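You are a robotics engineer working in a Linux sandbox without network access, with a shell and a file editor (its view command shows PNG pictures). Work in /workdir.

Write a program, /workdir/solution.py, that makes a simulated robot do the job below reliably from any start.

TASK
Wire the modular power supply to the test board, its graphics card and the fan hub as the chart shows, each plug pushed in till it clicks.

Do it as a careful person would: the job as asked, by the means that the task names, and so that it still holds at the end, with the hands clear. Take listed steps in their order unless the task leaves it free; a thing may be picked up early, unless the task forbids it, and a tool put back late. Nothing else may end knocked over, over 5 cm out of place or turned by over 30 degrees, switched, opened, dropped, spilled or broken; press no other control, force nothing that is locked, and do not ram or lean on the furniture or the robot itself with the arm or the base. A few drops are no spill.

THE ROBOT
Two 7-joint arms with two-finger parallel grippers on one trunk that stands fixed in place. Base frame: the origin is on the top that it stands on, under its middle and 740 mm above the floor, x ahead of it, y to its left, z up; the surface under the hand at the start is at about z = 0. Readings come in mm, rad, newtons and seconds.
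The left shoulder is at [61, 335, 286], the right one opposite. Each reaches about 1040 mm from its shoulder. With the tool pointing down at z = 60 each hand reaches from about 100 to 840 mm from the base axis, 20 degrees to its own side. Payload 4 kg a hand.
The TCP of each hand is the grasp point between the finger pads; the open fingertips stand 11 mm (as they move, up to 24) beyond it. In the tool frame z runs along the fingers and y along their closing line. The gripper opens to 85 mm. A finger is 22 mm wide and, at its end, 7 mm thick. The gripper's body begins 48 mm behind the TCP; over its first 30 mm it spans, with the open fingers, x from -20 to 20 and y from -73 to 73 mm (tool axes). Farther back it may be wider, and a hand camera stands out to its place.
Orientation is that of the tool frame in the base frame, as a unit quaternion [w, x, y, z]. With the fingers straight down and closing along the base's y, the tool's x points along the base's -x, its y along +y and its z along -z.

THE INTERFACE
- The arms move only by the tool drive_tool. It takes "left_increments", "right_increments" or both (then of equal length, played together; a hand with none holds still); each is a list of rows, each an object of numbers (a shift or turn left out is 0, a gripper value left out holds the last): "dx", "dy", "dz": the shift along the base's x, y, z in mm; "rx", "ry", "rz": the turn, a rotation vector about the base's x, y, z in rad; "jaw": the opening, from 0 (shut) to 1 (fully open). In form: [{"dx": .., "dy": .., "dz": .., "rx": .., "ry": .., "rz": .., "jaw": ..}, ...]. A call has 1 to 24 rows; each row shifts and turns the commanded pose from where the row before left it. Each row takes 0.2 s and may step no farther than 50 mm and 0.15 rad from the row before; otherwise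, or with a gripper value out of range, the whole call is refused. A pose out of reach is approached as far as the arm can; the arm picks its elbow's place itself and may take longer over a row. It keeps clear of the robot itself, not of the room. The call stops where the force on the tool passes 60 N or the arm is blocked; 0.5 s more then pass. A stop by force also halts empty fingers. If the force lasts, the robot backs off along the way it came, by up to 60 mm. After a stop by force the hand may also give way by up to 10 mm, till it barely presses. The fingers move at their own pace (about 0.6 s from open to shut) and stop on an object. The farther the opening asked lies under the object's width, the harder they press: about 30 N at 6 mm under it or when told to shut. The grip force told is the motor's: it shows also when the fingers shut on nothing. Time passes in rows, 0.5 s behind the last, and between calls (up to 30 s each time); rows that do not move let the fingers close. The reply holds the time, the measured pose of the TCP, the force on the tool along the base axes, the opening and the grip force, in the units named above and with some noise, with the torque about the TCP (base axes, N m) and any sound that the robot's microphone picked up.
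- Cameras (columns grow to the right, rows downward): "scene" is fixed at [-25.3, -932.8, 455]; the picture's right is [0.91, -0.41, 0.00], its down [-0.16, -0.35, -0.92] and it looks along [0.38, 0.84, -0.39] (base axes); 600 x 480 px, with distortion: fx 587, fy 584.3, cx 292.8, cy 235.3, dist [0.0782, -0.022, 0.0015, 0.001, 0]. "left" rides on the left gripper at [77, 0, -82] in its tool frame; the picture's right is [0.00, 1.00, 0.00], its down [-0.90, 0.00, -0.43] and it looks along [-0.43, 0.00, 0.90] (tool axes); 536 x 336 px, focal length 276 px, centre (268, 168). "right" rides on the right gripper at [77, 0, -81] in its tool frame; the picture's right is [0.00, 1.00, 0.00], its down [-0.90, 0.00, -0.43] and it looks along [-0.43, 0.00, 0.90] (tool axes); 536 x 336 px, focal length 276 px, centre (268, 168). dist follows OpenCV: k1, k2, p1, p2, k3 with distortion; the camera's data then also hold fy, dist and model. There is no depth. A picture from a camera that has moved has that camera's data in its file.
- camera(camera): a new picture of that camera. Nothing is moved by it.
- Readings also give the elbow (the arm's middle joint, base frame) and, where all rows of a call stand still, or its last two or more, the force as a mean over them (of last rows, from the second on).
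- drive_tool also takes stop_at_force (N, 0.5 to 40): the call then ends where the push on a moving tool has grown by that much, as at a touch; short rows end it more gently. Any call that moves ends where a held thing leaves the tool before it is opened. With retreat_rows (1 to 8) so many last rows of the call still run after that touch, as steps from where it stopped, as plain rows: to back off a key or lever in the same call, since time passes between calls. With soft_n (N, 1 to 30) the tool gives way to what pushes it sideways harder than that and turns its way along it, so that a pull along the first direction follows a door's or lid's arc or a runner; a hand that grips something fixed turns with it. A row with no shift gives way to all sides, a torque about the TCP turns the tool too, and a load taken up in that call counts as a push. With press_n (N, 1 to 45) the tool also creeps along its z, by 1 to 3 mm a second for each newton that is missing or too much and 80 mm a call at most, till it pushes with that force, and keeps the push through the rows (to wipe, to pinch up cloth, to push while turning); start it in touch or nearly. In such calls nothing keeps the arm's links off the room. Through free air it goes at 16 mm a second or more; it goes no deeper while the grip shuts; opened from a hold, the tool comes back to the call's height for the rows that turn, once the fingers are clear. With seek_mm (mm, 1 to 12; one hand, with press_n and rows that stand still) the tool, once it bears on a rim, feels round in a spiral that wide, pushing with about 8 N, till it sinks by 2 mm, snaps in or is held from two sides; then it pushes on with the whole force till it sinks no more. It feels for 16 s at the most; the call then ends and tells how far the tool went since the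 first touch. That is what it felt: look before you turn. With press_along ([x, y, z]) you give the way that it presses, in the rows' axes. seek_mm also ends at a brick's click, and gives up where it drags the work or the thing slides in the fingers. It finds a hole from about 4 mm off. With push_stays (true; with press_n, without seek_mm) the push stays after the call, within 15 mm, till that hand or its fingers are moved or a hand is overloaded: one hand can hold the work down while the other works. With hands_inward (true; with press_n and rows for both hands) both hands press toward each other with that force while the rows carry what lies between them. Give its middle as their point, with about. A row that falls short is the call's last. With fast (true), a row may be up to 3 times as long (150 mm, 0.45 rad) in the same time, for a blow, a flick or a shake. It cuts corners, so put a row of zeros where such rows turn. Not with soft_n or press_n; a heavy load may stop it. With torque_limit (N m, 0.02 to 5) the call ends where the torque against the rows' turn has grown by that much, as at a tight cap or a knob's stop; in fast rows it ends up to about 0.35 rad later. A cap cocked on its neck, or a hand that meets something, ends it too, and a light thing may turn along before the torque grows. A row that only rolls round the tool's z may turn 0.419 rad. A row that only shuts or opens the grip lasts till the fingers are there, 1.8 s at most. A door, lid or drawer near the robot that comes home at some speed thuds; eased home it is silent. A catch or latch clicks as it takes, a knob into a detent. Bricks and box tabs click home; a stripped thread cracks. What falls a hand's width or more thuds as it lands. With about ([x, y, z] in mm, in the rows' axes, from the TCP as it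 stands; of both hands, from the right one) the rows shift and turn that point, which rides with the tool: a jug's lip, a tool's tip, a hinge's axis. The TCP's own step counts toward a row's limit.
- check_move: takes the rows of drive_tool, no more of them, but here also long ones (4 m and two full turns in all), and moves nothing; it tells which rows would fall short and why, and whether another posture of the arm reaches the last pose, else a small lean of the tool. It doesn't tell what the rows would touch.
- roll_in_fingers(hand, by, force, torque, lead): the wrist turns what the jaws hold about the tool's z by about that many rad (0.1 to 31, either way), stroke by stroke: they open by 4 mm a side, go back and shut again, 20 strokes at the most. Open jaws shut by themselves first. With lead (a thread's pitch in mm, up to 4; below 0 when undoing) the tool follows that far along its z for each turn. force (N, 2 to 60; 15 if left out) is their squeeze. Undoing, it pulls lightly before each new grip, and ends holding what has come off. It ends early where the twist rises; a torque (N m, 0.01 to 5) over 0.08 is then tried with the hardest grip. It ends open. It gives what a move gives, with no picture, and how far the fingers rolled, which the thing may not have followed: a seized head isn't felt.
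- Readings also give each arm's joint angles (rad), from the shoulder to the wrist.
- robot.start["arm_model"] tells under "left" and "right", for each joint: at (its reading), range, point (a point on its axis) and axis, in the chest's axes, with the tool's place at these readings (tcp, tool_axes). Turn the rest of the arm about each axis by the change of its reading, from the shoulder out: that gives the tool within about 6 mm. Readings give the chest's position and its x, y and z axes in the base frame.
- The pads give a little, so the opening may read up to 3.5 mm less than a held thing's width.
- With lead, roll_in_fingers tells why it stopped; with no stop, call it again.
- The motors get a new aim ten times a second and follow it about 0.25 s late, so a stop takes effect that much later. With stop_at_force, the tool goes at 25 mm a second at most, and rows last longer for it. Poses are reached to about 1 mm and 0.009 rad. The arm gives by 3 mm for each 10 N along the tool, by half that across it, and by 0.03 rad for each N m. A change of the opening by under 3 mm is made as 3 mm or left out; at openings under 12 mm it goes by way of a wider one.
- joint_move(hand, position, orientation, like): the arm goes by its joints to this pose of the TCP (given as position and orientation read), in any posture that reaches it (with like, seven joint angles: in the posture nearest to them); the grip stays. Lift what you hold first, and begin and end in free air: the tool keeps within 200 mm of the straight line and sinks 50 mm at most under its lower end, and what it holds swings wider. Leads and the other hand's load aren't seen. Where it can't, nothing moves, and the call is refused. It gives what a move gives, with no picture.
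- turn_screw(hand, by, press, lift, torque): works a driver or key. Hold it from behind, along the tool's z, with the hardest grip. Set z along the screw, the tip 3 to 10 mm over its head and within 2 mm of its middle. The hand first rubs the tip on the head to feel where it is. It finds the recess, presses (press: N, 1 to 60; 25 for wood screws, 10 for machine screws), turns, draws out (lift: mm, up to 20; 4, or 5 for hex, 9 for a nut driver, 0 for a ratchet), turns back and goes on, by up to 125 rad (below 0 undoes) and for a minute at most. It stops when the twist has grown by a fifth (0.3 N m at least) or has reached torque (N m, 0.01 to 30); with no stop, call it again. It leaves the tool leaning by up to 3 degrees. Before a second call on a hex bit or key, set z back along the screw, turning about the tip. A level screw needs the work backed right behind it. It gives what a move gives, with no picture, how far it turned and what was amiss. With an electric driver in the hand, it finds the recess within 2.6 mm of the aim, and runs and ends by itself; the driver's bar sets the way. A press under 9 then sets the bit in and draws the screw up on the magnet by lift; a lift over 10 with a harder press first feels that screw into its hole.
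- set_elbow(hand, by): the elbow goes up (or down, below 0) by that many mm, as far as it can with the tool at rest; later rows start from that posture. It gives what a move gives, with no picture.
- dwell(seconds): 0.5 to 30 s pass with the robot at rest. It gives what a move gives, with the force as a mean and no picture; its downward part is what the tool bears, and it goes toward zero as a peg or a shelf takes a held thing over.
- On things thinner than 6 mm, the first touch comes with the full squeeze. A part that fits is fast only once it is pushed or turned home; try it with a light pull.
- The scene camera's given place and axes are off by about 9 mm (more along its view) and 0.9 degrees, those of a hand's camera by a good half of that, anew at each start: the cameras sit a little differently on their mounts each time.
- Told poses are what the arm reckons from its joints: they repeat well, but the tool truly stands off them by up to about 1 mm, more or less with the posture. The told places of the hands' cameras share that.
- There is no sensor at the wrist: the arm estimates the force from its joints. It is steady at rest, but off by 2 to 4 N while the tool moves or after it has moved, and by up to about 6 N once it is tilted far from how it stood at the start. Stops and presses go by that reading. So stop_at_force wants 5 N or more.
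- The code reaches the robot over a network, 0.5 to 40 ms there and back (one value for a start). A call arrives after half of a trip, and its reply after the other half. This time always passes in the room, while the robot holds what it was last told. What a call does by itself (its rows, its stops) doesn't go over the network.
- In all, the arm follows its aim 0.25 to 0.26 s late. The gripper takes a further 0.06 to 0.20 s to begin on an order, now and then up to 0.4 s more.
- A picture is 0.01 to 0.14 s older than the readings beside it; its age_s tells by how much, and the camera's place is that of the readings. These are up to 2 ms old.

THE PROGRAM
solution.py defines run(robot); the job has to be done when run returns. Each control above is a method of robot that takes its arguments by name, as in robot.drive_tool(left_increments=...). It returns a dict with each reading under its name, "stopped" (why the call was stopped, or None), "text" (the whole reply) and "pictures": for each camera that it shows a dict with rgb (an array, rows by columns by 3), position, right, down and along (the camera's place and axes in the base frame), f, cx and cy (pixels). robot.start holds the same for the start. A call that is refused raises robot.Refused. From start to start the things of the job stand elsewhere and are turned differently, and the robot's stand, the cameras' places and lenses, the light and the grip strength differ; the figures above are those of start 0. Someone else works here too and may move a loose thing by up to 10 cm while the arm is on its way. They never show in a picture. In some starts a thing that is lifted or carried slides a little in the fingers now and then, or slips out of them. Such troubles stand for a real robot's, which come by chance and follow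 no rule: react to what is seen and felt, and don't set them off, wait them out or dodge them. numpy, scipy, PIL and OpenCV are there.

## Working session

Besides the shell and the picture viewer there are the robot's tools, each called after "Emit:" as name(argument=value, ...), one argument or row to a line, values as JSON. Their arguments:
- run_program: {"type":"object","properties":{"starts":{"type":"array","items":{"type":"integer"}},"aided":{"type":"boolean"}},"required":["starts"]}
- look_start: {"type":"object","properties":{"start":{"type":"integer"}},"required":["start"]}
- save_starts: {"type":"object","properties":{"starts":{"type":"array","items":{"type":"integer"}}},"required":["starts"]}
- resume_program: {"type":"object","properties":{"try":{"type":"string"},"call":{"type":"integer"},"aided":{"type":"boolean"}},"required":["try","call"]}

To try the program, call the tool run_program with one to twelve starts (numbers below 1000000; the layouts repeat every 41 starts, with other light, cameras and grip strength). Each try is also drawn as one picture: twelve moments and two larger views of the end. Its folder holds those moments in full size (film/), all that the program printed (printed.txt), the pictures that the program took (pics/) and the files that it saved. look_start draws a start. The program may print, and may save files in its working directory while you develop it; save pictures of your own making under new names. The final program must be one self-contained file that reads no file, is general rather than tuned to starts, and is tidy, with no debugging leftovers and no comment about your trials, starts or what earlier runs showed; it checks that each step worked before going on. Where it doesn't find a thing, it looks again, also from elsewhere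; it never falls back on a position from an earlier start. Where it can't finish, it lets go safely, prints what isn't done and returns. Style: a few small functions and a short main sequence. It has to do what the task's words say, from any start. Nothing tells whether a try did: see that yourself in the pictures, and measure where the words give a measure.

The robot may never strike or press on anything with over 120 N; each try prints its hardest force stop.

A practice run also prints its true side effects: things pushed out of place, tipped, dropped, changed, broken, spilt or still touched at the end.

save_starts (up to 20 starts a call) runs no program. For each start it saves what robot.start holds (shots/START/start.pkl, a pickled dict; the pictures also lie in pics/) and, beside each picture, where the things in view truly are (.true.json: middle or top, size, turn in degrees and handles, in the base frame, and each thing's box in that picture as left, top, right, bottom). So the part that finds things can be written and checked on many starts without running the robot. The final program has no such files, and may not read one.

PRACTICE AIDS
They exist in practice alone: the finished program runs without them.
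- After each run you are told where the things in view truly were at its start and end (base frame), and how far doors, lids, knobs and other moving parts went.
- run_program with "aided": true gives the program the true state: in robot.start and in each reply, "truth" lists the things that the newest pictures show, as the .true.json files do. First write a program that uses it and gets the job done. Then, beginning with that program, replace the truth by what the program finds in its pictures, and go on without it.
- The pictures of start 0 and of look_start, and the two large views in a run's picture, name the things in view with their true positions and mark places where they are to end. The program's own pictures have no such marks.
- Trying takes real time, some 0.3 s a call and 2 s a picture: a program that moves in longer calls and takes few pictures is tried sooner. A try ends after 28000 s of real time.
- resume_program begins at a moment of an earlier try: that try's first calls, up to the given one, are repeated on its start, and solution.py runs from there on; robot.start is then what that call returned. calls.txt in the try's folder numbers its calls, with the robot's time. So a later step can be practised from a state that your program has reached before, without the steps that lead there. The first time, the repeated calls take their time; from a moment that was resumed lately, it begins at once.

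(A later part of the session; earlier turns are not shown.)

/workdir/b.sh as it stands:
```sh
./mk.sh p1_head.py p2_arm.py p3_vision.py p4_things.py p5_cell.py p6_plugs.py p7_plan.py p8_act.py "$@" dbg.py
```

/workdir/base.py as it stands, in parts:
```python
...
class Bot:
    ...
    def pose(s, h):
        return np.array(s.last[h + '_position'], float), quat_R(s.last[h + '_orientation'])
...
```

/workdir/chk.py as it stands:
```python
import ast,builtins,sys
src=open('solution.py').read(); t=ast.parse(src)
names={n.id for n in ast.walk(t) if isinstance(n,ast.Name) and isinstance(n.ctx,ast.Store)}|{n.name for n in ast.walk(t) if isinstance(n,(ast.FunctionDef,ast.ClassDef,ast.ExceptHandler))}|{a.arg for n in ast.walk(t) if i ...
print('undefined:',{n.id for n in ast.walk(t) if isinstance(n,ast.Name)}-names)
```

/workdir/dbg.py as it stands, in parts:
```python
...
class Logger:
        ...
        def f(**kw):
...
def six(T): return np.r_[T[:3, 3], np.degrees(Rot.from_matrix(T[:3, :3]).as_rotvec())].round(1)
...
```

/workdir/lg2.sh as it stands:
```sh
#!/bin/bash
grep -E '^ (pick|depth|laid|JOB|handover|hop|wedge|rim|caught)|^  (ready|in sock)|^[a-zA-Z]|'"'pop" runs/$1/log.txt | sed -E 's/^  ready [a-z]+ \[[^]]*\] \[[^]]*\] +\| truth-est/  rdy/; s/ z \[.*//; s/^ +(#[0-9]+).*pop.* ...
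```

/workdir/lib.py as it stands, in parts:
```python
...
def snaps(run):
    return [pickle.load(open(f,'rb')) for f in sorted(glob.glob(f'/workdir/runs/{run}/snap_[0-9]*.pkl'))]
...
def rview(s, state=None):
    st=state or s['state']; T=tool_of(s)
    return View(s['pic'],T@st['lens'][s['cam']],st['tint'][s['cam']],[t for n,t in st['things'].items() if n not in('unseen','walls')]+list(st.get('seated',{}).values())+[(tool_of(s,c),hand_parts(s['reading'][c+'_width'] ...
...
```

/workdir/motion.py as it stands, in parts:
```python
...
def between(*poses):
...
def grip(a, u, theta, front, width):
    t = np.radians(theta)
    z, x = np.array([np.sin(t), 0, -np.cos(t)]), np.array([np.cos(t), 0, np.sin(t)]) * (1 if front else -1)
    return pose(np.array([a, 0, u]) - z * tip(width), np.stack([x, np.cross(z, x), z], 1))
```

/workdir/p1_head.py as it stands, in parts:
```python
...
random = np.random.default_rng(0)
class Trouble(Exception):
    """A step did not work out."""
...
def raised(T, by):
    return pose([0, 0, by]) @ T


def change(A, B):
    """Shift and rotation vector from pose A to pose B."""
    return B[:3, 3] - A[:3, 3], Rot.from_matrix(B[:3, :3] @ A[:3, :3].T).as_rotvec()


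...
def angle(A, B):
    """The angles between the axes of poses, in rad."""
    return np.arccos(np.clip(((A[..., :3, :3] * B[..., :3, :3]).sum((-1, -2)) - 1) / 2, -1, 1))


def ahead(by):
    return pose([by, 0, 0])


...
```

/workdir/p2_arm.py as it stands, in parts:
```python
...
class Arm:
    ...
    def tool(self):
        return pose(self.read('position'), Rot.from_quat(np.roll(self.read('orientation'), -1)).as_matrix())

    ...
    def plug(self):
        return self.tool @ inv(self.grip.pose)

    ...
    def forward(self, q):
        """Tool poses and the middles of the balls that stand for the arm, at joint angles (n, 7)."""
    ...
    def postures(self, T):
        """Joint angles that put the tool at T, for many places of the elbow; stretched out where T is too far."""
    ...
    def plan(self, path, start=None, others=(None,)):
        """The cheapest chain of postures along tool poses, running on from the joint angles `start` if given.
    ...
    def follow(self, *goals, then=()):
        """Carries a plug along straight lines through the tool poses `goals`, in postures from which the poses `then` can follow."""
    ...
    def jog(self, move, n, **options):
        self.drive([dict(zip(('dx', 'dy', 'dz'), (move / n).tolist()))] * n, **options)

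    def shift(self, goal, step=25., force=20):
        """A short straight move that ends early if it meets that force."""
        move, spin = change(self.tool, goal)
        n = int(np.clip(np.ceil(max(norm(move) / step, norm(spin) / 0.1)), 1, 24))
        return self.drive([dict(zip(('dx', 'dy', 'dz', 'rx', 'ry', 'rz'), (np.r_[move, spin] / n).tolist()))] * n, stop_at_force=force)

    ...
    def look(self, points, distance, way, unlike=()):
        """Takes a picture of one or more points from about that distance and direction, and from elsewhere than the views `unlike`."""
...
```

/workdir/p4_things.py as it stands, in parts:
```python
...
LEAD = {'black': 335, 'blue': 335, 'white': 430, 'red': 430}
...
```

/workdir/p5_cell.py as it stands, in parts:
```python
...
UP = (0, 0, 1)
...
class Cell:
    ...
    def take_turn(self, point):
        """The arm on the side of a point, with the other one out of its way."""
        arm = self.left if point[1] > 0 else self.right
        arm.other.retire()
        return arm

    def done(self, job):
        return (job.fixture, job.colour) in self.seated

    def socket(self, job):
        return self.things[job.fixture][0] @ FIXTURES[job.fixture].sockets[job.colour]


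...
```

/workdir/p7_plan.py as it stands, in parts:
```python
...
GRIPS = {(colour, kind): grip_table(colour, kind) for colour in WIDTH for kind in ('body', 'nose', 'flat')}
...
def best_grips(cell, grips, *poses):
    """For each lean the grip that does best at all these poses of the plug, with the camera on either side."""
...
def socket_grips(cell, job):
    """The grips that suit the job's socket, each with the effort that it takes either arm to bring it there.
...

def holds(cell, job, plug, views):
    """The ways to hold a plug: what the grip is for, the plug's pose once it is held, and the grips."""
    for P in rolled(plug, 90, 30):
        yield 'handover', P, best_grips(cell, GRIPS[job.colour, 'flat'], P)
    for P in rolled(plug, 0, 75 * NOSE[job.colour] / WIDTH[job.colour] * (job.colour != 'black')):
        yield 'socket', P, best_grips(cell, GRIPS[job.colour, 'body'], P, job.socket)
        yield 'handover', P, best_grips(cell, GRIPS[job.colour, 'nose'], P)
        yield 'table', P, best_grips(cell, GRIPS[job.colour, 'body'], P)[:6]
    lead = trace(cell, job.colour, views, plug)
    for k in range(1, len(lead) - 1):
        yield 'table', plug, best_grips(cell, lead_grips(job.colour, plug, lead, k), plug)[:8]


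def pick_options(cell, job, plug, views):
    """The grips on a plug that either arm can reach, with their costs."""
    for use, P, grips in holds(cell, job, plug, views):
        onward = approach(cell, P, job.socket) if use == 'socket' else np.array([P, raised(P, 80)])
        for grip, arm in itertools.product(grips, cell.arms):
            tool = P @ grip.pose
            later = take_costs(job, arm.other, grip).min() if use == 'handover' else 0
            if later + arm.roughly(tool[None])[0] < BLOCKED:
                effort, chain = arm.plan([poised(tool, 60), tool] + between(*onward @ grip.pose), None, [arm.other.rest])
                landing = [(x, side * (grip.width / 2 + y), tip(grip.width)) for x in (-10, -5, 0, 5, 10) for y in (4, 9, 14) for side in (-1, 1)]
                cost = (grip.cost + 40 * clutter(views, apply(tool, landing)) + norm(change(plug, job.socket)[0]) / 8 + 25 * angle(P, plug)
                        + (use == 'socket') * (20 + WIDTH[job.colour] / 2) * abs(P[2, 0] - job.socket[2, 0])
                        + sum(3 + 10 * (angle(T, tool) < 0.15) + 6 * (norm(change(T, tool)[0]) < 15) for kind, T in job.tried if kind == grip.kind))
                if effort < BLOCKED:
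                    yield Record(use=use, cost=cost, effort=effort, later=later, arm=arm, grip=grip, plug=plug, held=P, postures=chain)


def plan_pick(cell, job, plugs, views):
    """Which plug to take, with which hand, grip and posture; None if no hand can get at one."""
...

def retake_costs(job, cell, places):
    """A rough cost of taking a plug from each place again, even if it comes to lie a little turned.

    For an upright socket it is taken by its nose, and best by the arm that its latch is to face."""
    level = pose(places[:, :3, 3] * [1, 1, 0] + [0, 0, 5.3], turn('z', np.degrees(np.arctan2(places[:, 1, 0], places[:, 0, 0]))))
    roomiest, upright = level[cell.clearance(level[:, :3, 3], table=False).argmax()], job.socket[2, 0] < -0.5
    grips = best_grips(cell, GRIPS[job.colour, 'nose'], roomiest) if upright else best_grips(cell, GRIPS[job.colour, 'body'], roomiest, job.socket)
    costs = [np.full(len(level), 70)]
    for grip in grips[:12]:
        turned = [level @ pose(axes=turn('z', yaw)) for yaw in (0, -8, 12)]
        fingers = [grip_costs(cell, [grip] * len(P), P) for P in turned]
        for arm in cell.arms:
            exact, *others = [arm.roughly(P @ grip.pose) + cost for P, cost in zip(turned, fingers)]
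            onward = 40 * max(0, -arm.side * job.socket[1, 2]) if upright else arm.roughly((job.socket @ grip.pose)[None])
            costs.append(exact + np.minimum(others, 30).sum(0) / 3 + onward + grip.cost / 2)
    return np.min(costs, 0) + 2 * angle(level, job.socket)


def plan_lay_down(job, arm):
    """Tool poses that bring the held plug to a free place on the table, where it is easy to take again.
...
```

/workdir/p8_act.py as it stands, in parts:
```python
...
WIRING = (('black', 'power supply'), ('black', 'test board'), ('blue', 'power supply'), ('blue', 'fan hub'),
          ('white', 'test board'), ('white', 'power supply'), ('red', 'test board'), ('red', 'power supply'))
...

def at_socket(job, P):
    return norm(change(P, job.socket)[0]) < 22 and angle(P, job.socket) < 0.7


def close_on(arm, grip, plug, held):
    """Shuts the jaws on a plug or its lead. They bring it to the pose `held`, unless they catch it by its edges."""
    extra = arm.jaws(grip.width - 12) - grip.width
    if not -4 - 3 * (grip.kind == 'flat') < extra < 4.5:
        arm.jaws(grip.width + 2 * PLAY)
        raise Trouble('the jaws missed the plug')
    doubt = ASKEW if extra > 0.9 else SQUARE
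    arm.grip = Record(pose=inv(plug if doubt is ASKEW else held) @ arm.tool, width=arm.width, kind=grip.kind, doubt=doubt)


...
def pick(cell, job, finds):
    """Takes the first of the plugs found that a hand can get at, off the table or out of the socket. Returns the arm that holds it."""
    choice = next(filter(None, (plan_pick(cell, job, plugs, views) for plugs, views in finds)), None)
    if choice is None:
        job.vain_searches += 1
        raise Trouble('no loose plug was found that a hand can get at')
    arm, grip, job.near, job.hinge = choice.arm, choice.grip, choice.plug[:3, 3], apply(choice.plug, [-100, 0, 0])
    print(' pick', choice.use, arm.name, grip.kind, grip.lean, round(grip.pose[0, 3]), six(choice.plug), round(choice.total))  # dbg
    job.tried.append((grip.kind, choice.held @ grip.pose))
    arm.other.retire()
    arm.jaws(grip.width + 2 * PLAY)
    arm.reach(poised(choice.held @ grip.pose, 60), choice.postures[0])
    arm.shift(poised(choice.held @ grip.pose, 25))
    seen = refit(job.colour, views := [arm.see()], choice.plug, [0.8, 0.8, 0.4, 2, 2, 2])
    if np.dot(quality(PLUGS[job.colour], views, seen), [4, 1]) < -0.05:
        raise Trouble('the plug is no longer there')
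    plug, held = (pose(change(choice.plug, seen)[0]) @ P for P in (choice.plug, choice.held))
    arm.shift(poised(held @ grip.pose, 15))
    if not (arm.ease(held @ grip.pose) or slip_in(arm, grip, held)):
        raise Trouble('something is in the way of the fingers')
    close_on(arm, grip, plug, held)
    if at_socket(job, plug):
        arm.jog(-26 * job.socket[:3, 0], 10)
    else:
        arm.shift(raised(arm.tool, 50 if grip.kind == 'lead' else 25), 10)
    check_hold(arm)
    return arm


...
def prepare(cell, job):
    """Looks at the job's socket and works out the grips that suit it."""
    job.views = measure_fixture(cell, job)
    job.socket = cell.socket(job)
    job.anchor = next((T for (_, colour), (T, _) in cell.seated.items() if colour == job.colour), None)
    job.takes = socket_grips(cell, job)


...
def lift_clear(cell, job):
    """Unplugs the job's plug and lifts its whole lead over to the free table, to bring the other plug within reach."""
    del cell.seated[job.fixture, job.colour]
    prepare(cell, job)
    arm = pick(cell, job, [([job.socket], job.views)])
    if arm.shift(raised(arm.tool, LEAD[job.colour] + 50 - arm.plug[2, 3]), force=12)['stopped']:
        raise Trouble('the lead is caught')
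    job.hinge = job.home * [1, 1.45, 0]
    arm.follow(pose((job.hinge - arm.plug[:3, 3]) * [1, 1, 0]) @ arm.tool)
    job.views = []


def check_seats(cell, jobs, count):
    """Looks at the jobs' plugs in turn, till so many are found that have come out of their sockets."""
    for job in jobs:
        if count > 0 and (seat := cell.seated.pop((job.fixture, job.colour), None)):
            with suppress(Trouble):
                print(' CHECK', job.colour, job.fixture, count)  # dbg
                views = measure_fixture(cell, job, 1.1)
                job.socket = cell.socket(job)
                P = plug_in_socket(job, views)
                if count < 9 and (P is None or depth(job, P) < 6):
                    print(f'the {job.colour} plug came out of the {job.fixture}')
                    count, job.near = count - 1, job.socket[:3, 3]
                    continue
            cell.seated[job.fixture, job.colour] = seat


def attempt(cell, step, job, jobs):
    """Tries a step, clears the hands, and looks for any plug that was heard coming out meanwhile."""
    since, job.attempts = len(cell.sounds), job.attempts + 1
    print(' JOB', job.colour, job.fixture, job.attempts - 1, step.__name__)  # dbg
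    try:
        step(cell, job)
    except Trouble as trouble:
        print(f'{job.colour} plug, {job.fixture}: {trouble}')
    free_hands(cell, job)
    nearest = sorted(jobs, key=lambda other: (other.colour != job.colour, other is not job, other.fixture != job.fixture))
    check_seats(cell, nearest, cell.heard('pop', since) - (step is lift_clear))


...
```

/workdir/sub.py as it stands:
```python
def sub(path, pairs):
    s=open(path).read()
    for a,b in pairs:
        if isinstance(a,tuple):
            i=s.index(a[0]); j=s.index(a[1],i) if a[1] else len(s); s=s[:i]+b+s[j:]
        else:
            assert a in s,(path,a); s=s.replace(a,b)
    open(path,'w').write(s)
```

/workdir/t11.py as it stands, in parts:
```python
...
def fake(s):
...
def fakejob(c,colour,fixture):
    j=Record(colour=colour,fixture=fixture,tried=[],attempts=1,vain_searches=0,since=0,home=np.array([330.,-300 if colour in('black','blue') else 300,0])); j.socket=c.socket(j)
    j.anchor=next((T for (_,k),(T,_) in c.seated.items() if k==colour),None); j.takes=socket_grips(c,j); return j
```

```bash
cd /workdir; cat > e.py <<'E'
from sub import sub
sub('p8_act.py', [
("""    arm = pick(cell, job, [([job.socket], job.views)])
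""","""    seated, job.views = [([job.socket], job.views)], [cell.take_turn(job.home).look(job.home, 370, UP)]
    arm = pick(cell, job, seated)
"""),
("""    job.views = []

""","""
"""),
("""        arm.jog(-26 * job.socket[:3, 0], 10)
""","""        arm.jog(-26 * job.socket[:3, 0], 10)
        cell.sounds.pop()  # This plug is meant to come out.
"""),
(" - (step is lift_clear))",")"),
(("def at_socket(job, P):","def close_on"),""),
])
sub('p7_plan.py', [
("""def holds(cell, job, plug, views):
    \"\"\"The ways to hold a plug: what the grip is for, the plug's pose once it is held, and the grips.\"\"\"
""","""def at_socket(job, P):
    return norm(change(P, job.socket)[0]) < 22 and angle(P, job.socket) < 0.7


def holds(cell, job, plug, views):
    \"\"\"The ways to hold a plug: what the grip is for, the plug's pose once it is held, and the grips.\"\"\"
    if at_socket(job, plug):
        yield 'socket', plug, best_grips(cell, GRIPS[job.colour, 'body'], plug, job.socket)
        return
"""),
])
E
python3 e.py; cat > xf.py <<'E'

_work_on = work_on
def work_on(cell, job, jobs):
    if not hasattr(cell, 'forced'):
        r = np.random.default_rng(int(abs(sum(cell.robot.start['left_position'])) * 10))
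        cell.forced = list(r.permutation(['black', 'blue', 'blue', 'white', 'white', 'red', 'red', 'red'])[:2]); print(' forced', cell.forced)
    _work_on(cell, job, jobs)
    if job.colour in cell.forced and cell.done(job):
        cell.forced = [c for c in cell.forced if c != job.colour]
        attempt(cell, lift_clear, job, jobs)
E
./b.sh xf.py; python3 chk.py; cat > t92.py <<'E'
from t11 import *
import io,contextlib
for run in ('042_start166','042_start176','042_start189'):
    S=snaps(run)
    for colour,fx in WIRING:
        s=next((s for s in S if s['state'] and (fx,colour) in s['state']['seated']),None)
        if s is None: continue
        c=fake(s); del c.seated[fx,colour]
        for a in c.arms:
            q=a.rest; c.last[a.name+'_joint angles']=q; T=a.forward(q)[0][0]; c.last[a.name+'_position']=T[:3,3]; c.last[a.name+'_orientation']=np.roll(Rot.from_matrix(T[:3,:3]).as_quat(),1)
        j=fakejob(c,colour,fx)
        with contextlib.redirect_stdout(io.StringIO()): o=plan_pick(c,j,[j.socket],[rview(s)])
        if o is None: print(run,colour,fx,None); continue
        T=raised(j.socket@ahead(-26)@o.grip.pose,LEAD[colour]+50-j.socket[2,3]); G=pose((j.home*[1,1.45,0]-j.socket[:3,3])*[1,1,0])@T
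        print(run,colour,fx,o.arm.name,o.grip.lean,round(o.total),'lift',round(o.arm.plan(between(j.socket@o.grip.pose,T),o.postures[1])[0]),'carry',round(o.arm.plan(between(j.socket@o.grip.pose,T,G),o.postures[1])[0]),flush=True)
E
python3 t92.py
```

```text
undefined: set()
042_start166 black power supply left 20 17 lift 3 carry 5100
042_start166 black test board right 60 25 lift 1 carry 2
042_start166 blue power supply left 10 19 lift 7 carry 4822
042_start166 blue fan hub left 90 18 lift 320 carry 4002
042_start166 white test board left 80 19 lift 318 carry 649
042_start166 white power supply right -10 7 lift 108 carry 1474
042_start166 red test board left 90 17 lift 107 carry 542
042_start176 black power supply left 10 20 lift 1 carry 628
042_start176 black test board left 120 14 lift 1 carry 209
042_start176 blue power supply left 10 23 lift 314 carry 941
042_start176 blue fan hub left 80 20 lift 315 carry 943
042_start176 white test board right 80 10 lift 317 carry 1576
042_start176 white power supply right -10 7 lift 111 carry 1382
042_start176 red test board right 90 17 lift 107 carry 1487
042_start189 black power supply left 10 20 lift 1 carry 628
042_start189 black test board left 120 14 lift 1 carry 209
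042_start189 blue power supply left 0 28 lift 315 carry 941
042_start189 blue fan hub left 60 21 lift 317 carry 1259
042_start189 white test board right 90 12 lift 107 carry 1376
042_start189 white power supply right -20 8 lift 115 carry 1379
042_start189 red test board left 90 18 lift 108 carry 969
```

```bash
cd /workdir; cat > e.py <<'E'
from sub import sub
sub('p8_act.py', [
(("    seated, job.views = [([job.socket]","def check_seats"),"""    seated, arm = [([job.socket], job.views)], cell.take_turn(job.home)
    job.views, job.arms = [arm.look(job.home, 370, UP)], [arm]
    pick(cell, job, seated)
    top, aside = plan_lift(job, arm)
    if arm.shift(top, force=12)['stopped']:
        raise Trouble('the lead is caught')
    arm.follow(aside)
    job.hinge = arm.plug[:3, 3]


"""),
("""    job.takes = socket_grips(cell, job)
""","""    job.takes, job.arms = socket_grips(cell, job), cell.arms
"""),
])
sub('p7_plan.py', [
("itertools.product(grips, cell.arms):","itertools.product(grips, job.arms):"),
("def retake_costs(","""def plan_lift(job, arm):
    \"\"\"Two tool poses: one from which the held plug's whole lead hangs free, and one as high over the free table.\"\"\"
    places = np.array([arm.plug[:3, 3], job.home * [1, 1.45, 0]]) * [1, 1, 0] + [0, 0, LEAD[job.colour] + 50]
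    tilts = Rot.from_rotvec(np.cumsum(random.normal(size=(150, 2, 3)) * 0.6, 1).reshape(-1, 3)).as_matrix().reshape(-1, 2, 3, 3)
    return min(pose(places, tilts @ arm.tool[:3, :3]), key=lambda way: arm.plan(between(arm.tool, *way), arm.joints)[0] + 3 * way[1, 2, 2])


def retake_costs("""),
])
E
python3 e.py; sed -i "s/j.takes=socket_grips(c,j); return j/j.takes=socket_grips(c,j); j.arms=c.arms; return j/" t11.py; cat > t92.py <<'E'
from t11 import *
import io,contextlib
def setq(c,a,q):
    c.last[a.name+'_joint angles']=q; T=a.forward(q)[0][0]; c.last[a.name+'_position']=T[:3,3]; c.last[a.name+'_orientation']=np.roll(Rot.from_matrix(T[:3,:3]).as_quat(),1); c.last[a.name+'_width']=20.
for run in ('042_start166','042_start176','042_start189'):
    S=snaps(run)
    for colour,fx in WIRING:
        s=next((s for s in S if s['state'] and (fx,colour) in s['state']['seated']),None)
        if s is None: continue
        c=fake(s); del c.seated[fx,colour]
        for a in c.arms: setq(c,a,a.rest)
        j=fakejob(c,colour,fx); a=c.left if j.home[1]>0 else c.right; j.arms=[a]
        with contextlib.redirect_stdout(io.StringIO()): o=plan_pick(c,j,[j.socket],[rview(s)])
        if o is None: print(run,colour,fx,None); continue
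        setq(c,a,o.postures[2]); a.grip=o.grip; t=time.time(); w=plan_lift(j,a); t=time.time()-t
        cost,chain=a.plan(between(a.tool,*w),a.joints); setq(c,a,chain[-1]); j.hinge=a.plug[:3,3]; j.views=[rview(s)]
        d=plan_lay_down(j,a)
        print(run,colour,fx,o.arm.name,o.grip.lean,round(o.total),'lift',round(cost),w[:,2,2].round(2),f'{t:.0f}s','down',round(a.plan(between(a.tool,*d),a.joints)[0]),six(d[-1]@inv(a.grip.pose)).round(),flush=True)
E
python3 t92.py
```

```text
042_start166 black power supply right 10 18 lift 1 [-0.8  -0.92] 4s down 2 [ 448. -409.   14.    0.    0.   11.]
042_start166 black test board right 60 25 lift 1 [-0.93 -0.93] 5s down 6 [ 360. -162.   12.   -0.    0.  100.]
042_start166 blue power supply right 10 20 lift 1 [-0.9  -0.95] 4s down 2 [ 303. -291.   13.    0.    0. -133.]
042_start166 blue fan hub right 80 18 lift 1 [-0.99 -0.98] 4s down 2 [ 364. -300.   16.    2.   45.   62.]
042_start166 white test board left 80 19 lift 0 [-0.91 -0.93] 5s down 125 [390. 288.  19. -11.  45. -44.]
042_start166 white power supply left -10 7 lift 0 [-0.9  -0.84] 7s down 2 [414. 313.   9.  -0.  -0. -11.]
042_start166 red test board left 90 17 lift 1 [-0.93 -0.94] 6s down 8 [ 255.  290.   11.   55.    1. -156.]
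042_start176 black power supply right -10 32 lift 1 [-0.97 -0.98] 3s down 1 [ 466. -409.   10.   -0.   -0.    9.]
042_start176 black test board right 120 15 lift 0 [-0.89 -0.98] 4s down 3 [ 225. -322.   28.   23.  111.  -78.]
042_start176 blue power supply right -10 34 lift 1 [-0.91 -0.94] 4s down 1 [ 423. -414.   10.    0.   -0.    3.]
042_start176 blue fan hub right 60 23 lift 1 [-1.   -0.89] 4s down 5 [ 377. -402.   13.   -0.    0.   62.]
042_start176 white test board left 80 10 lift 1 [-0.92 -0.67] 6s down 502 [341. 346.  19.  -0.   0.  51.]
042_start176 white power supply left -10 11 lift 1 [-0.59 -0.88] 8s down 2 [296. 201.   9.  -0.   0. -17.]
042_start176 red test board left 90 18 lift 1 [-0.93 -0.84] 8s down 4 [ 217.  266.   12.   61.   -5. -161.]
042_start189 black power supply right -10 39 lift 1 [-0.99 -0.93] 3s down 1 [ 430. -410.   10.    0.   -0.   12.]
042_start189 black test board right 120 14 lift 1 [-0.96 -0.98] 4s down 4 [ 199. -240.   13.    5.  151.   -2.]
042_start189 blue power supply None
042_start189 blue fan hub right 50 41 lift 3 [-0.6 -0.8] 5s down 2 [ 358. -390.   12.    0.   -0.   68.]
042_start189 white test board left 90 12 lift 1 [-0.91 -0.89] 6s down 119 [ 279.  185.   12.   47.   22. -119.]
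042_start189 white power supply left -10 10 lift 320 [-0.99 -0.98] 7s down 1 [289. 174.   9.   0.   0. -37.]
042_start189 red test board left 90 18 lift 1 [-0.94 -0.84] 8s down 2 [242. 315.  12. -54.   8. 121.]
```

```bash
cd /workdir; ./b.sh xf.py; python3 chk.py
```

```text
undefined: set()
```

Emit:
run_program(
  starts=[205,216,218,219,220,221,222,223,225,243],
  aided=true,
)

```text
start 205: the program ran to its end; ended at 2792 s after 1357 calls; force stops 0; side effects: none; picture: runs/043_start205/film.png
truly, at the start (base frame, mm): twenty-four-pin power lead middle [413.0, -442.0, 11.0]; black twenty-four-pin plug middle [463.0, -350.0, 7.0], turned -53.0 degrees; black twenty-four-pin plug middle [513.0, -420.0, 8.0], turned -52.0 degrees; eight-pin power lead middle [257.0, 162.0, 4.0]; white eight-pin plug middle [369.0, 196.0, 7.0], turned -86.0 degrees; white eight-pin plug middle [373.0, 144.0, 7.0], turned -86.0 degrees; six-pin power lead middle [278.0, 280.0, 4.0]; red six-pin plug middle [376.0, 329.0, 7.0], turned -77.0 degrees; red six-pin plug middle [388.0, 280.0, 7.0], turned -77.0 degrees; four-pin power lead middle [347.0, -484.0, 3.0]; blue four-pin plug middle [432.0, -441.0, 7.0], turned -80.0 degrees; blue four-pin plug middle [442.0, -495.0, 7.0], turned -80.0 degrees; wiring chart middle [555.0, 152.0, 133.0], turned -88.0 degrees
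truly, at the end (base frame, mm): twenty-four-pin power lead middle [310.0, -78.0, 60.0]; black twenty-four-pin plug middle [369.0, -157.0, 32.0], turned -91.0 degrees; black twenty-four-pin plug middle [347.0, -57.0, 42.0], turned -180.0 degrees; eight-pin power lead middle [345.0, -40.0, 89.0]; white eight-pin plug middle [368.0, -157.0, 66.0], turned -91.0 degrees; six-pin power lead middle [264.0, -151.0, 131.0]; red six-pin plug middle [368.0, -232.0, 66.0], turned -93.0 degrees; red six-pin plug middle [248.0, -38.0, 126.0], turned 90.0 degrees; four-pin power lead middle [254.0, -226.0, 46.0]; blue four-pin plug middle [369.0, -233.0, 32.0], turned -91.0 degrees; blue four-pin plug middle [229.0, -193.0, 36.0], turned -90.0 degrees
10 ok; 2 pops; red-t:no free way for the left arm; red-p:no loose plug was found that a; red-p:plug must be taken anew

start 216: the program ran to its end; ended at 4946 s after 2365 calls; force stops 0; side effects: none; picture: runs/043_start216/film.png
truly, at the start (base frame, mm): twenty-four-pin power lead middle [262.0, -321.0, 6.0]; black twenty-four-pin plug middle [340.0, -253.0, 7.0], turned -73.0 degrees; black twenty-four-pin plug middle [364.0, -335.0, 7.0], turned -73.0 degrees; eight-pin power lead middle [216.0, 244.0, 4.0]; white eight-pin plug middle [325.0, 287.0, 7.0], turned -81.0 degrees; white eight-pin plug middle [333.0, 236.0, 7.0], turned -81.0 degrees; six-pin power lead middle [352.0, 313.0, 4.0]; red six-pin plug middle [434.0, 346.0, 7.0], turned -54.0 degrees; red six-pin plug middle [463.0, 306.0, 7.0], turned -54.0 degrees; four-pin power lead middle [395.0, -387.0, 3.0]; blue four-pin plug middle [487.0, -355.0, 7.0], turned -93.0 degrees; blue four-pin plug middle [484.0, -409.0, 7.0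], turned -93.0 degrees; wiring chart middle [639.0, 235.0, 133.0], turned -91.0 degrees
truly, at the end (base frame, mm): twenty-four-pin power lead middle [357.0, -29.0, 62.0]; black twenty-four-pin plug middle [419.0, -107.0, 32.0], turned -91.0 degrees; black twenty-four-pin plug middle [397.0, -7.0, 42.0], turned -180.0 degrees; eight-pin power lead middle [402.0, 7.0, 69.0]; white eight-pin plug middle [464.0, 117.0, 42.0], turned -89.0 degrees; white eight-pin plug middle [419.0, -107.0, 66.0], turned -90.0 degrees; six-pin power lead middle [315.0, 250.0, 11.0]; red six-pin plug middle [326.0, 279.0, 13.0], turned 113.0 degrees; red six-pin plug middle [301.0, 273.0, 22.0], turned 164.0 degrees; four-pin power lead middle [297.0, -142.0, 41.0]; blue four-pin plug middle [419.0, -183.0, 32.0], turned -90.0 degrees; blue four-pin plug middle [279.0, -143.0, 36.0], turned -90.0 degrees
12 ok; 6 pops;  red-p:no loose plug was found that a; red-p:jaws missed the plug; red-t:something is in the way of the; red-p:no loose plug was found that a; red-p:no loose plug was found that a; red-t:plug slipped out of the finger; red-p:no loose plug was found that a; red-p:no loose plug was found that a; abort

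start 218: the program ran to its end; ended at 2319 s after 1150 calls; force stops 0; side effects: none; picture: runs/043_start218/film.png
truly, at the start (base frame, mm): twenty-four-pin power lead middle [354.0, -301.0, 6.0]; black twenty-four-pin plug middle [454.0, -271.0, 7.0], turned -98.0 degrees; black twenty-four-pin plug middle [442.0, -357.0, 7.0], turned -98.0 degrees; eight-pin power lead middle [285.0, 211.0, 4.0]; white eight-pin plug middle [398.0, 241.0, 7.0], turned -88.0 degrees; white eight-pin plug middle [400.0, 189.0, 7.0], turned -88.0 degrees; six-pin power lead middle [278.0, 353.0, 4.0]; red six-pin plug middle [382.0, 389.0, 7.0], turned -84.0 degrees; red six-pin plug middle [387.0, 339.0, 7.0], turned -84.0 degrees; four-pin power lead middle [478.0, -365.0, 3.0]; blue four-pin plug middle [541.0, -307.0, 7.0], turned -109.0 degrees; blue four-pin plug middle [523.0, -358.0, 7.0], turned -109.0 degrees; wiring chart middle [608.0, 243.0, 133.0], turned -85.0 degrees
truly, at the end (base frame, mm): twenty-four-pin power lead middle [342.0, -66.0, 89.0]; black twenty-four-pin plug middle [395.0, -7.0, 45.0], turned 179.0 degrees; black twenty-four-pin plug middle [415.0, -109.0, 33.0], turned -84.0 degrees; eight-pin power lead middle [414.0, -7.0, 75.0]; white eight-pin plug middle [463.0, 116.0, 42.0], turned -90.0 degrees; white eight-pin plug middle [419.0, -107.0, 66.0], turned -90.0 degrees; six-pin power lead middle [360.0, -63.0, 108.0]; red six-pin plug middle [419.0, -183.0, 66.0], turned -90.0 degrees; red six-pin plug middle [299.0, 13.0, 126.0], turned 90.0 degrees; four-pin power lead middle [306.0, -199.0, 39.0]; blue four-pin plug middle [419.0, -183.0, 31.0], turned -90.0 degrees; blue four-pin plug middle [279.0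, -143.0, 36.0], turned -90.0 degrees
10 ok; 2 pops; bla-t:plug must be taken anew

start 219: the program ran to its end; ended at 2480 s after 1213 calls; force stops 0; side effects: none; picture: runs/043_start219/film.png
truly, at the start (base frame, mm): twenty-four-pin power lead middle [293.0, -353.0, 6.0]; black twenty-four-pin plug middle [341.0, -261.0, 7.0], turned -52.0 degrees; black twenty-four-pin plug middle [394.0, -330.0, 7.0], turned -52.0 degrees; eight-pin power lead middle [304.0, 304.0, 8.0]; white eight-pin plug middle [404.0, 256.0, 7.0], turned -129.0 degrees; white eight-pin plug middle [395.0, 230.0, 7.0], turned -119.0 degrees; six-pin power lead middle [263.0, 337.0, 4.0]; red six-pin plug middle [363.0, 382.0, 7.0], turned -80.0 degrees; red six-pin plug middle [371.0, 342.0, 7.0], turned -73.0 degrees; four-pin power lead middle [459.0, -361.0, 3.0]; blue four-pin plug middle [550.0, -323.0, 7.0], turned -95.0 degrees; blue four-pin plug middle [546.0, -377.0, 7.0], turned -95.0 degrees; wiring chart middle [592.0, 204.0, 133.0], turned -84.0 degrees
truly, at the end (base frame, mm): twenty-four-pin power lead middle [400.0, -33.0, 62.0]; black twenty-four-pin plug middle [418.0, -107.0, 32.0], turned -91.0 degrees; black twenty-four-pin plug middle [397.0, -5.0, 42.0], turned 180.0 degrees; eight-pin power lead middle [425.0, -4.0, 73.0]; white eight-pin plug middle [464.0, 117.0, 42.0], turned -89.0 degrees; white eight-pin plug middle [419.0, -107.0, 66.0], turned -91.0 degrees; six-pin power lead middle [349.0, -66.0, 91.0]; red six-pin plug middle [300.0, 11.0, 127.0], turned 90.0 degrees; red six-pin plug middle [419.0, -183.0, 66.0], turned -90.0 degrees; four-pin power lead middle [291.0, -166.0, 45.0]; blue four-pin plug middle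 [419.0, -183.0, 32.0], turned -90.0 degrees; blue four-pin plug middle [279.0, -143.0, 36.0], turned -90.0 degrees
10 ok; 2 pops; red-t:jaws missed the plug

start 220: the program ran to its end; ended at 2268 s after 1091 calls; force stops 0; side effects: none; picture: runs/043_start220/film.png
truly, at the start (base frame, mm): twenty-four-pin power lead middle [230.0, -243.0, 6.0]; black twenty-four-pin plug middle [333.0, -247.0, 7.0], turned -117.0 degrees; black twenty-four-pin plug middle [295.0, -324.0, 7.0], turned -117.0 degrees; eight-pin power lead middle [337.0, 247.0, 8.0]; white eight-pin plug middle [457.0, 237.0, 7.0], turned -106.0 degrees; white eight-pin plug middle [436.0, 190.0, 7.0], turned -105.0 degrees; six-pin power lead middle [283.0, 282.0, 4.0]; red six-pin plug middle [351.0, 368.0, 7.0], turned -52.0 degrees; red six-pin plug middle [382.0, 329.0, 7.0], turned -52.0 degrees; four-pin power lead middle [242.0, -480.0, 3.0]; blue four-pin plug middle [332.0, -450.0, 7.0], turned -87.0 degrees; blue four-pin plug middle [335.0, -503.0, 7.0], turned -87.0 degrees; wiring chart middle [617.0, 254.0, 133.0], turned -90.0 degrees
truly, at the end (base frame, mm): twenty-four-pin power lead middle [350.0, -38.0, 67.0]; black twenty-four-pin plug middle [418.0, -107.0, 32.0], turned -91.0 degrees; black twenty-four-pin plug middle [397.0, -7.0, 42.0], turned -180.0 degrees; eight-pin power lead middle [384.0, 4.0, 90.0]; white eight-pin plug middle [463.0, 117.0, 42.0], turned -89.0 degrees; white eight-pin plug middle [419.0, -107.0, 66.0], turned -90.0 degrees; six-pin power lead middle [349.0, -75.0, 111.0]; red six-pin plug middle [419.0, -183.0, 65.0], turned -90.0 degrees; red six-pin plug middle [299.0, 12.0, 126.0], turned 89.0 degrees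; four-pin power lead middle [291.0, -159.0, 45.0]; blue four-pin plug middle [419.0, -183.0, 32.0], turned -90.0 degrees; blue four-pin plug middle [279.0, -143.0, 36.0], turned -90.0 degrees
10 ok; 2 pops;

start 221: the program ran to its end; ended at 2218 s after 1077 calls; force stops 1, the hardest at 112 N; side effects: none; picture: runs/043_start221/film.png
truly, at the start (base frame, mm): twenty-four-pin power lead middle [282.0, -245.0, 7.0]; black twenty-four-pin plug middle [365.0, -182.0, 7.0], turned -77.0 degrees; black twenty-four-pin plug middle [384.0, -266.0, 7.0], turned -77.0 degrees; eight-pin power lead middle [232.0, 273.0, 4.0]; white eight-pin plug middle [348.0, 255.0, 7.0], turned -112.0 degrees; white eight-pin plug middle [328.0, 207.0, 7.0], turned -112.0 degrees; six-pin power lead middle [237.0, 368.0, 4.0]; red six-pin plug middle [335.0, 417.0, 7.0], turned -77.0 degrees; red six-pin plug middle [347.0, 368.0, 7.0], turned -77.0 degrees; four-pin power lead middle [281.0, -444.0, 3.0]; blue four-pin plug middle [377.0, -449.0, 7.0], turned -110.0 degrees; blue four-pin plug middle [359.0, -500.0, 7.0], turned -110.0 degrees; wiring chart middle [637.0, 182.0, 133.0], turned -90.0 degrees
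truly, at the end (base frame, mm): twenty-four-pin power lead middle [349.0, -38.0, 65.0]; black twenty-four-pin plug middle [418.0, -106.0, 32.0], turned -92.0 degrees; black twenty-four-pin plug middle [397.0, -7.0, 42.0], turned -180.0 degrees; eight-pin power lead middle [342.0, 181.0, 33.0]; white eight-pin plug middle [246.0, 235.0, 13.0], turned 88.0 degrees; white eight-pin plug middle [270.0, 217.0, 9.0], turned -74.0 degrees; six-pin power lead middle [237.0, 368.0, 4.0]; red six-pin plug middle [335.0, 417.0, 7.0], turned -77.0 degrees; red six-pin plug middle [347.0, 368.0, 7.0], turned -77.0 degrees; four-pin power lead middle [307.0, -169.0, 47.0]; blue four-pin plug middle [419.0, -183.0, 32.0], turned -90.0 degrees; blue four-pin plug middle [278.0, -143.0, 36.0], turned -90.0 degrees
6 ok; 2 pops; whi-t:plug slipped out of the finger; whi-t:jaws missed the plug; whi-t:jaws missed the plug; whi-t:jaws missed the plug; whi-t:plug must be taken anew; whi-t:plug slipped out of the finger; whi-t:plug must be taken anew; whi-t:plug must be taken anew; abort

start 222: the program ran to its end; ended at 2529 s after 1209 calls; force stops 0; side effects: none; picture: runs/043_start222/film.png
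truly, at the start (base frame, mm): twenty-four-pin power lead middle [307.0, -302.0, 6.0]; black twenty-four-pin plug middle [374.0, -223.0, 7.0], turned -65.0 degrees; black twenty-four-pin plug middle [411.0, -301.0, 7.0], turned -65.0 degrees; eight-pin power lead middle [239.0, 295.0, 6.0]; white eight-pin plug middle [357.0, 275.0, 7.0], turned -109.0 degrees; white eight-pin plug middle [333.0, 232.0, 7.0], turned -109.0 degrees; six-pin power lead middle [341.0, 289.0, 4.0]; red six-pin plug middle [451.0, 292.0, 7.0], turned -102.0 degrees; red six-pin plug middle [441.0, 243.0, 7.0], turned -102.0 degrees; four-pin power lead middle [324.0, -460.0, 3.0]; blue four-pin plug middle [419.0, -469.0, 7.0], turned -112.0 degrees; blue four-pin plug middle [399.0, -519.0, 7.0], turned -112.0 degrees; wiring chart middle [611.0, 227.0, 133.0], turned -93.0 degrees
truly, at the end (base frame, mm): twenty-four-pin power lead middle [371.0, -24.0, 69.0]; black twenty-four-pin plug middle [419.0, -107.0, 32.0], turned -90.0 degrees; black twenty-four-pin plug middle [397.0, -6.0, 42.0], turned -180.0 degrees; eight-pin power lead middle [414.0, 8.0, 93.0]; white eight-pin plug middle [463.0, 117.0, 42.0], turned -91.0 degrees; white eight-pin plug middle [419.0, -107.0, 66.0], turned -91.0 degrees; six-pin power lead middle [320.0, -78.0, 110.0]; red six-pin plug middle [419.0, -183.0, 66.0], turned -91.0 degrees; red six-pin plug middle [299.0, 11.0, 126.0], turned 90.0 degrees; four-pin power lead middle [291.0, -160.0, 44.0]; blue four-pin plug middle [419.0, -183.0, 31.0], turned -90.0 degrees; blue four-pin plug middle [278.0, -143.0, 36.0], turned -90.0 degrees
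10 ok; 2 pops; red-p:plug has turned in the fingers; red-p:plug must be taken anew

start 223: the program ran to its end; ended at 1992 s after 993 calls; force stops 0; side effects: none; picture: runs/043_start223/film.png
truly, at the start (base frame, mm): twenty-four-pin power lead middle [276.0, -242.0, 7.0]; black twenty-four-pin plug middle [372.0, -198.0, 7.0], turned -93.0 degrees; black twenty-four-pin plug middle [368.0, -283.0, 7.0], turned -92.0 degrees; eight-pin power lead middle [201.0, 254.0, 4.0]; white eight-pin plug middle [317.0, 272.0, 7.0], turned -94.0 degrees; white eight-pin plug middle [313.0, 220.0, 7.0], turned -94.0 degrees; six-pin power lead middle [314.0, 325.0, 4.0]; red six-pin plug middle [422.0, 347.0, 7.0], turned -92.0 degrees; red six-pin plug middle [421.0, 297.0, 7.0], turned -92.0 degrees; four-pin power lead middle [398.0, -397.0, 3.0]; blue four-pin plug middle [474.0, -339.0, 7.0], turned -69.0 degrees; blue four-pin plug middle [494.0, -389.0, 7.0], turned -69.0 degrees; wiring chart middle [607.0, 209.0, 133.0], turned -80.0 degrees
truly, at the end (base frame, mm): twenty-four-pin power lead middle [400.0, -35.0, 63.0]; black twenty-four-pin plug middle [419.0, -107.0, 32.0], turned -90.0 degrees; black twenty-four-pin plug middle [397.0, -6.0, 42.0], turned 180.0 degrees; eight-pin power lead middle [394.0, 1.0, 57.0]; white eight-pin plug middle [419.0, -107.0, 65.0], turned -90.0 degrees; white eight-pin plug middle [463.0, 117.0, 42.0], turned -90.0 degrees; six-pin power lead middle [348.0, -73.0, 102.0]; red six-pin plug middle [419.0, -183.0, 66.0], turned -90.0 degrees; red six-pin plug middle [299.0, 12.0, 126.0], turned 90.0 degrees; four-pin power lead middle [313.0, -174.0, 43.0]; blue four-pin plug middle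 [419.0, -183.0, 32.0], turned -90.0 degrees; blue four-pin plug middle [279.0, -144.0, 36.0], turned -90.0 degrees
9 ok; 1 pops;

start 225: the program ran to its end; ended at 2042 s after 1004 calls; force stops 0; side effects: none; picture: runs/043_start225/film.png
truly, at the start (base frame, mm): twenty-four-pin power lead middle [265.0, -249.0, 6.0]; black twenty-four-pin plug middle [355.0, -200.0, 7.0], turned -86.0 degrees; black twenty-four-pin plug middle [363.0, -280.0, 7.0], turned -83.0 degrees; eight-pin power lead middle [317.0, 358.0, 9.0]; white eight-pin plug middle [399.0, 275.0, 7.0], turned -146.0 degrees; white eight-pin plug middle [347.0, 242.0, 7.0], turned -156.0 degrees; six-pin power lead middle [294.0, 371.0, 4.0]; red six-pin plug middle [400.0, 403.0, 7.0], turned -86.0 degrees; red six-pin plug middle [400.0, 368.0, 7.0], turned -79.0 degrees; four-pin power lead middle [384.0, -542.0, 3.0]; blue four-pin plug middle [438.0, -463.0, 7.0], turned -51.0 degrees; blue four-pin plug middle [472.0, -505.0, 7.0], turned -51.0 degrees; wiring chart middle [625.0, 205.0, 133.0], turned -95.0 degrees
truly, at the end (base frame, mm): twenty-four-pin power lead middle [356.0, -28.0, 61.0]; black twenty-four-pin plug middle [418.0, -107.0, 32.0], turned -92.0 degrees; black twenty-four-pin plug middle [397.0, -6.0, 42.0], turned -180.0 degrees; eight-pin power lead middle [387.0, 11.0, 84.0]; white eight-pin plug middle [419.0, -107.0, 66.0], turned -90.0 degrees; white eight-pin plug middle [463.0, 117.0, 42.0], turned -90.0 degrees; six-pin power lead middle [351.0, -61.0, 100.0]; red six-pin plug middle [419.0, -183.0, 66.0], turned -90.0 degrees; red six-pin plug middle [300.0, 12.0, 126.0], turned 90.0 degrees; four-pin power lead middle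 [295.0, -146.0, 43.0]; blue four-pin plug middle [419.0, -183.0, 32.0], turned -90.0 degrees; blue four-pin plug middle [279.0, -143.0, 36.0], turned -90.0 degrees
9 ok; 1 pops; blu-p:plug slipped out of the finger

start 243: the program ran to its end; ended at 4978 s after 2430 calls; force stops 0; side effects: none; picture: runs/043_start243/film.png
truly, at the start (base frame, mm): twenty-four-pin power lead middle [226.0, -320.0, 6.0]; black twenty-four-pin plug middle [329.0, -320.0, 7.0], turned -115.0 degrees; black twenty-four-pin plug middle [293.0, -398.0, 7.0], turned -115.0 degrees; eight-pin power lead middle [295.0, 366.0, 6.0]; white eight-pin plug middle [377.0, 299.0, 7.0], turned 61.0 degrees; white eight-pin plug middle [328.0, 255.0, 7.0], turned 12.0 degrees; six-pin power lead middle [351.0, 252.0, 9.0]; red six-pin plug middle [460.0, 298.0, 9.0], turned -77.0 degrees; red six-pin plug middle [443.0, 178.0, 7.0], turned -122.0 degrees; four-pin power lead middle [406.0, -370.0, 3.0]; blue four-pin plug middle [500.0, -352.0, 7.0], turned -95.0 degrees; blue four-pin plug middle [495.0, -406.0, 7.0], turned -95.0 degrees; wiring chart middle [569.0, 173.0, 133.0], turned -96.0 degrees
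truly, at the end (base frame, mm): twenty-four-pin power lead middle [312.0, -77.0, 71.0]; black twenty-four-pin plug middle [368.0, -157.0, 32.0], turned -92.0 degrees; black twenty-four-pin plug middle [347.0, -57.0, 42.0], turned 180.0 degrees; eight-pin power lead middle [376.0, -64.0, 75.0]; white eight-pin plug middle [414.0, 68.0, 42.0], turned -89.0 degrees; white eight-pin plug middle [369.0, -157.0, 66.0], turned -90.0 degrees; six-pin power lead middle [348.0, 443.0, 16.0]; red six-pin plug middle [351.0, 474.0, 7.0], turned -1.0 degrees; red six-pin plug middle [346.0, 413.0, 9.0], turned 57.0 degrees; four-pin power lead middle [250.0, -193.0, 43.0]; blue four-pin plug middle [369.0, -233.0, 31.0], turned -90.0 degrees; blue four-pin plug middle [229.0, -193.0, 36.0], turned -90.0 degrees
10 ok; 4 pops; the; red-t:plug slipped out of the finger; red-p:no loose plug was found that a; red-p:plug must be taken anew; red-p:no loose plug was found that a; red-p:plug slipped out of the finger; red-p:plug must be taken anew; red-p:no loose plug was found that a; red-p:no loose plug was found that a; abort
```

```bash
cd /workdir; cat > f.sh <<'E'
#!/bin/bash
# f.sh RUN pattern before after [width]
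L=runs/$1/log.txt; n=$(grep -n -m1 -- "$2" $L | cut -d: -f1); sed -n "$((n-$3)),$((n+$4))p" $L | sed -E "s/ T \[[^]]*\]//; s/, /,/g; s/'head pan[^]]*\],?//; s/ q \[[^]]*\]//; s/,'press_along': \[[^]]*\]//; s/stopped in row ([0-9]+) \((left|right) hand\): /STOP\1 /; s/the force on the tool changed by as much as was asked[^{]*/touch/; s/stop_at_force/saf/; s/^ +//" | grep -v "^option" | cut -c1-${5:-160}
E
chmod +x f.sh; ./lg2.sh 043_start221; grep -n "passed\|60 N\|blocked" runs/043_start221/log.txt | cut -c1-300; grep -n "^ JOB\|forced" runs/043_start221/log.txt | tr '\n' ' '
```

```text
 |bench [514.5 -141.8 0. 0. 0. 0.6] [0.4 0.46]
 |socket r body 0 27 |rdy [-0.7 -0.8 0. ] y0 t91 |rim 5.3 |rim 5.6~0.5~0.2~0.4~4.7 |d14.6 T |ok bla-p
 |handover r nose 0 76 |handover 30 |rdy [-0.7 0.3 0.6] y-90 t4 |rim 0.4~6.5 |d10.0 T |ok bla-t |in?0.03,-1. |in?0.57,-1.3
 |socket r body 0 45 |rdy [-0.6 -0.2 0.1] y0 t92 |rim 4.8 |rim 4.8~0.3~2.8 |d14.7 T |ok blu-p
 |socket r body 0 14 |POP#327 |laid 442 -340
 |in?-0.94,0.1 |socket r body 10 38 |rdy [0.5 0.7 -0.1] y0 t92 |rim 0.5~3.1 |d10.7 T |ok blu-p
 |handover r nose -180 66 |handover 19 |rdy [0.9 -0.7 0.7] y3 t1 |rim -0.7~4.4 |d8.7 T |ok blu-f |in?0.63,-2. |in?0.54,-1.2
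 |handover r nose 0 49 |handover 21 |rdy [-0.2 0.2 -0.2] y-1 t3 |rim 0.4~4.2 |d9.5 T |ok whi-t
 |socket l body 80 7 |POP#641 |XX whi-t plug slipped out of the fingers
 |in?-0.74,-7.5 |table l lead 30 110 |XX whi-t jaws missed the plug
 |table l lead 0 145 |XX whi-t jaws missed the plug
 |table l lead 45 117 |XX whi-t jaws missed the plug
 |table l lead 45 120 |XX whi-t plug must be taken anew |laid 451 43
 |socket l body 70 48 |rdy [-1.3 0.8 1. ] y25 t8 |rdy [-0.7 -0.4 -0.5] y25 t7 |rim 1.4~0.6~1.4 |XX whi-t plug slipped out of the fingers
 |in?-0.55,-7.8 |table l lead -15 127 |XX whi-t plug must be taken anew |laid 450 308
 |table l lead -15 128 |XX whi-t plug must be taken anew |laid 249 273 |abort |Not done: the white plug is not in the test board. |Not done: the white plug is not in the power supply. |Not done: the red plug is not in the test board. |Not done: the red plug is not in the power supply.
819:    #641 dr l 1243.7 [464.6, 113.4, 92.8] F [-0.8, -1.1, 0.2] T [0.26, -0.32, -0.06] w 7.6 5.0  stopped in row 10 (left hand): the force on the tool passed its limit at 112 N (the readings are from after th {'heard': 'pop, thud'}
26: forced ['blue', 'white'] 27: JOB black power supply 0 connect 142: JOB black test board 0 connect 285: JOB blue power supply 0 connect 388: JOB blue power supply 1 lift_clear 432: JOB blue power supply 2 connect 520: JOB blue fan hub 0 connect 664: JOB white test board 0 connect 789: JOB white test board 1 lift_clear 827: JOB white test board 2 connect 889: JOB white test board 3 connect 985: JOB white test board 4 connect 1075: JOB white test board 5 connect 1134: JOB white test board 6 connect 1242: JOB white test board 7 connect 1312: JOB white test board 8 connect 
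```

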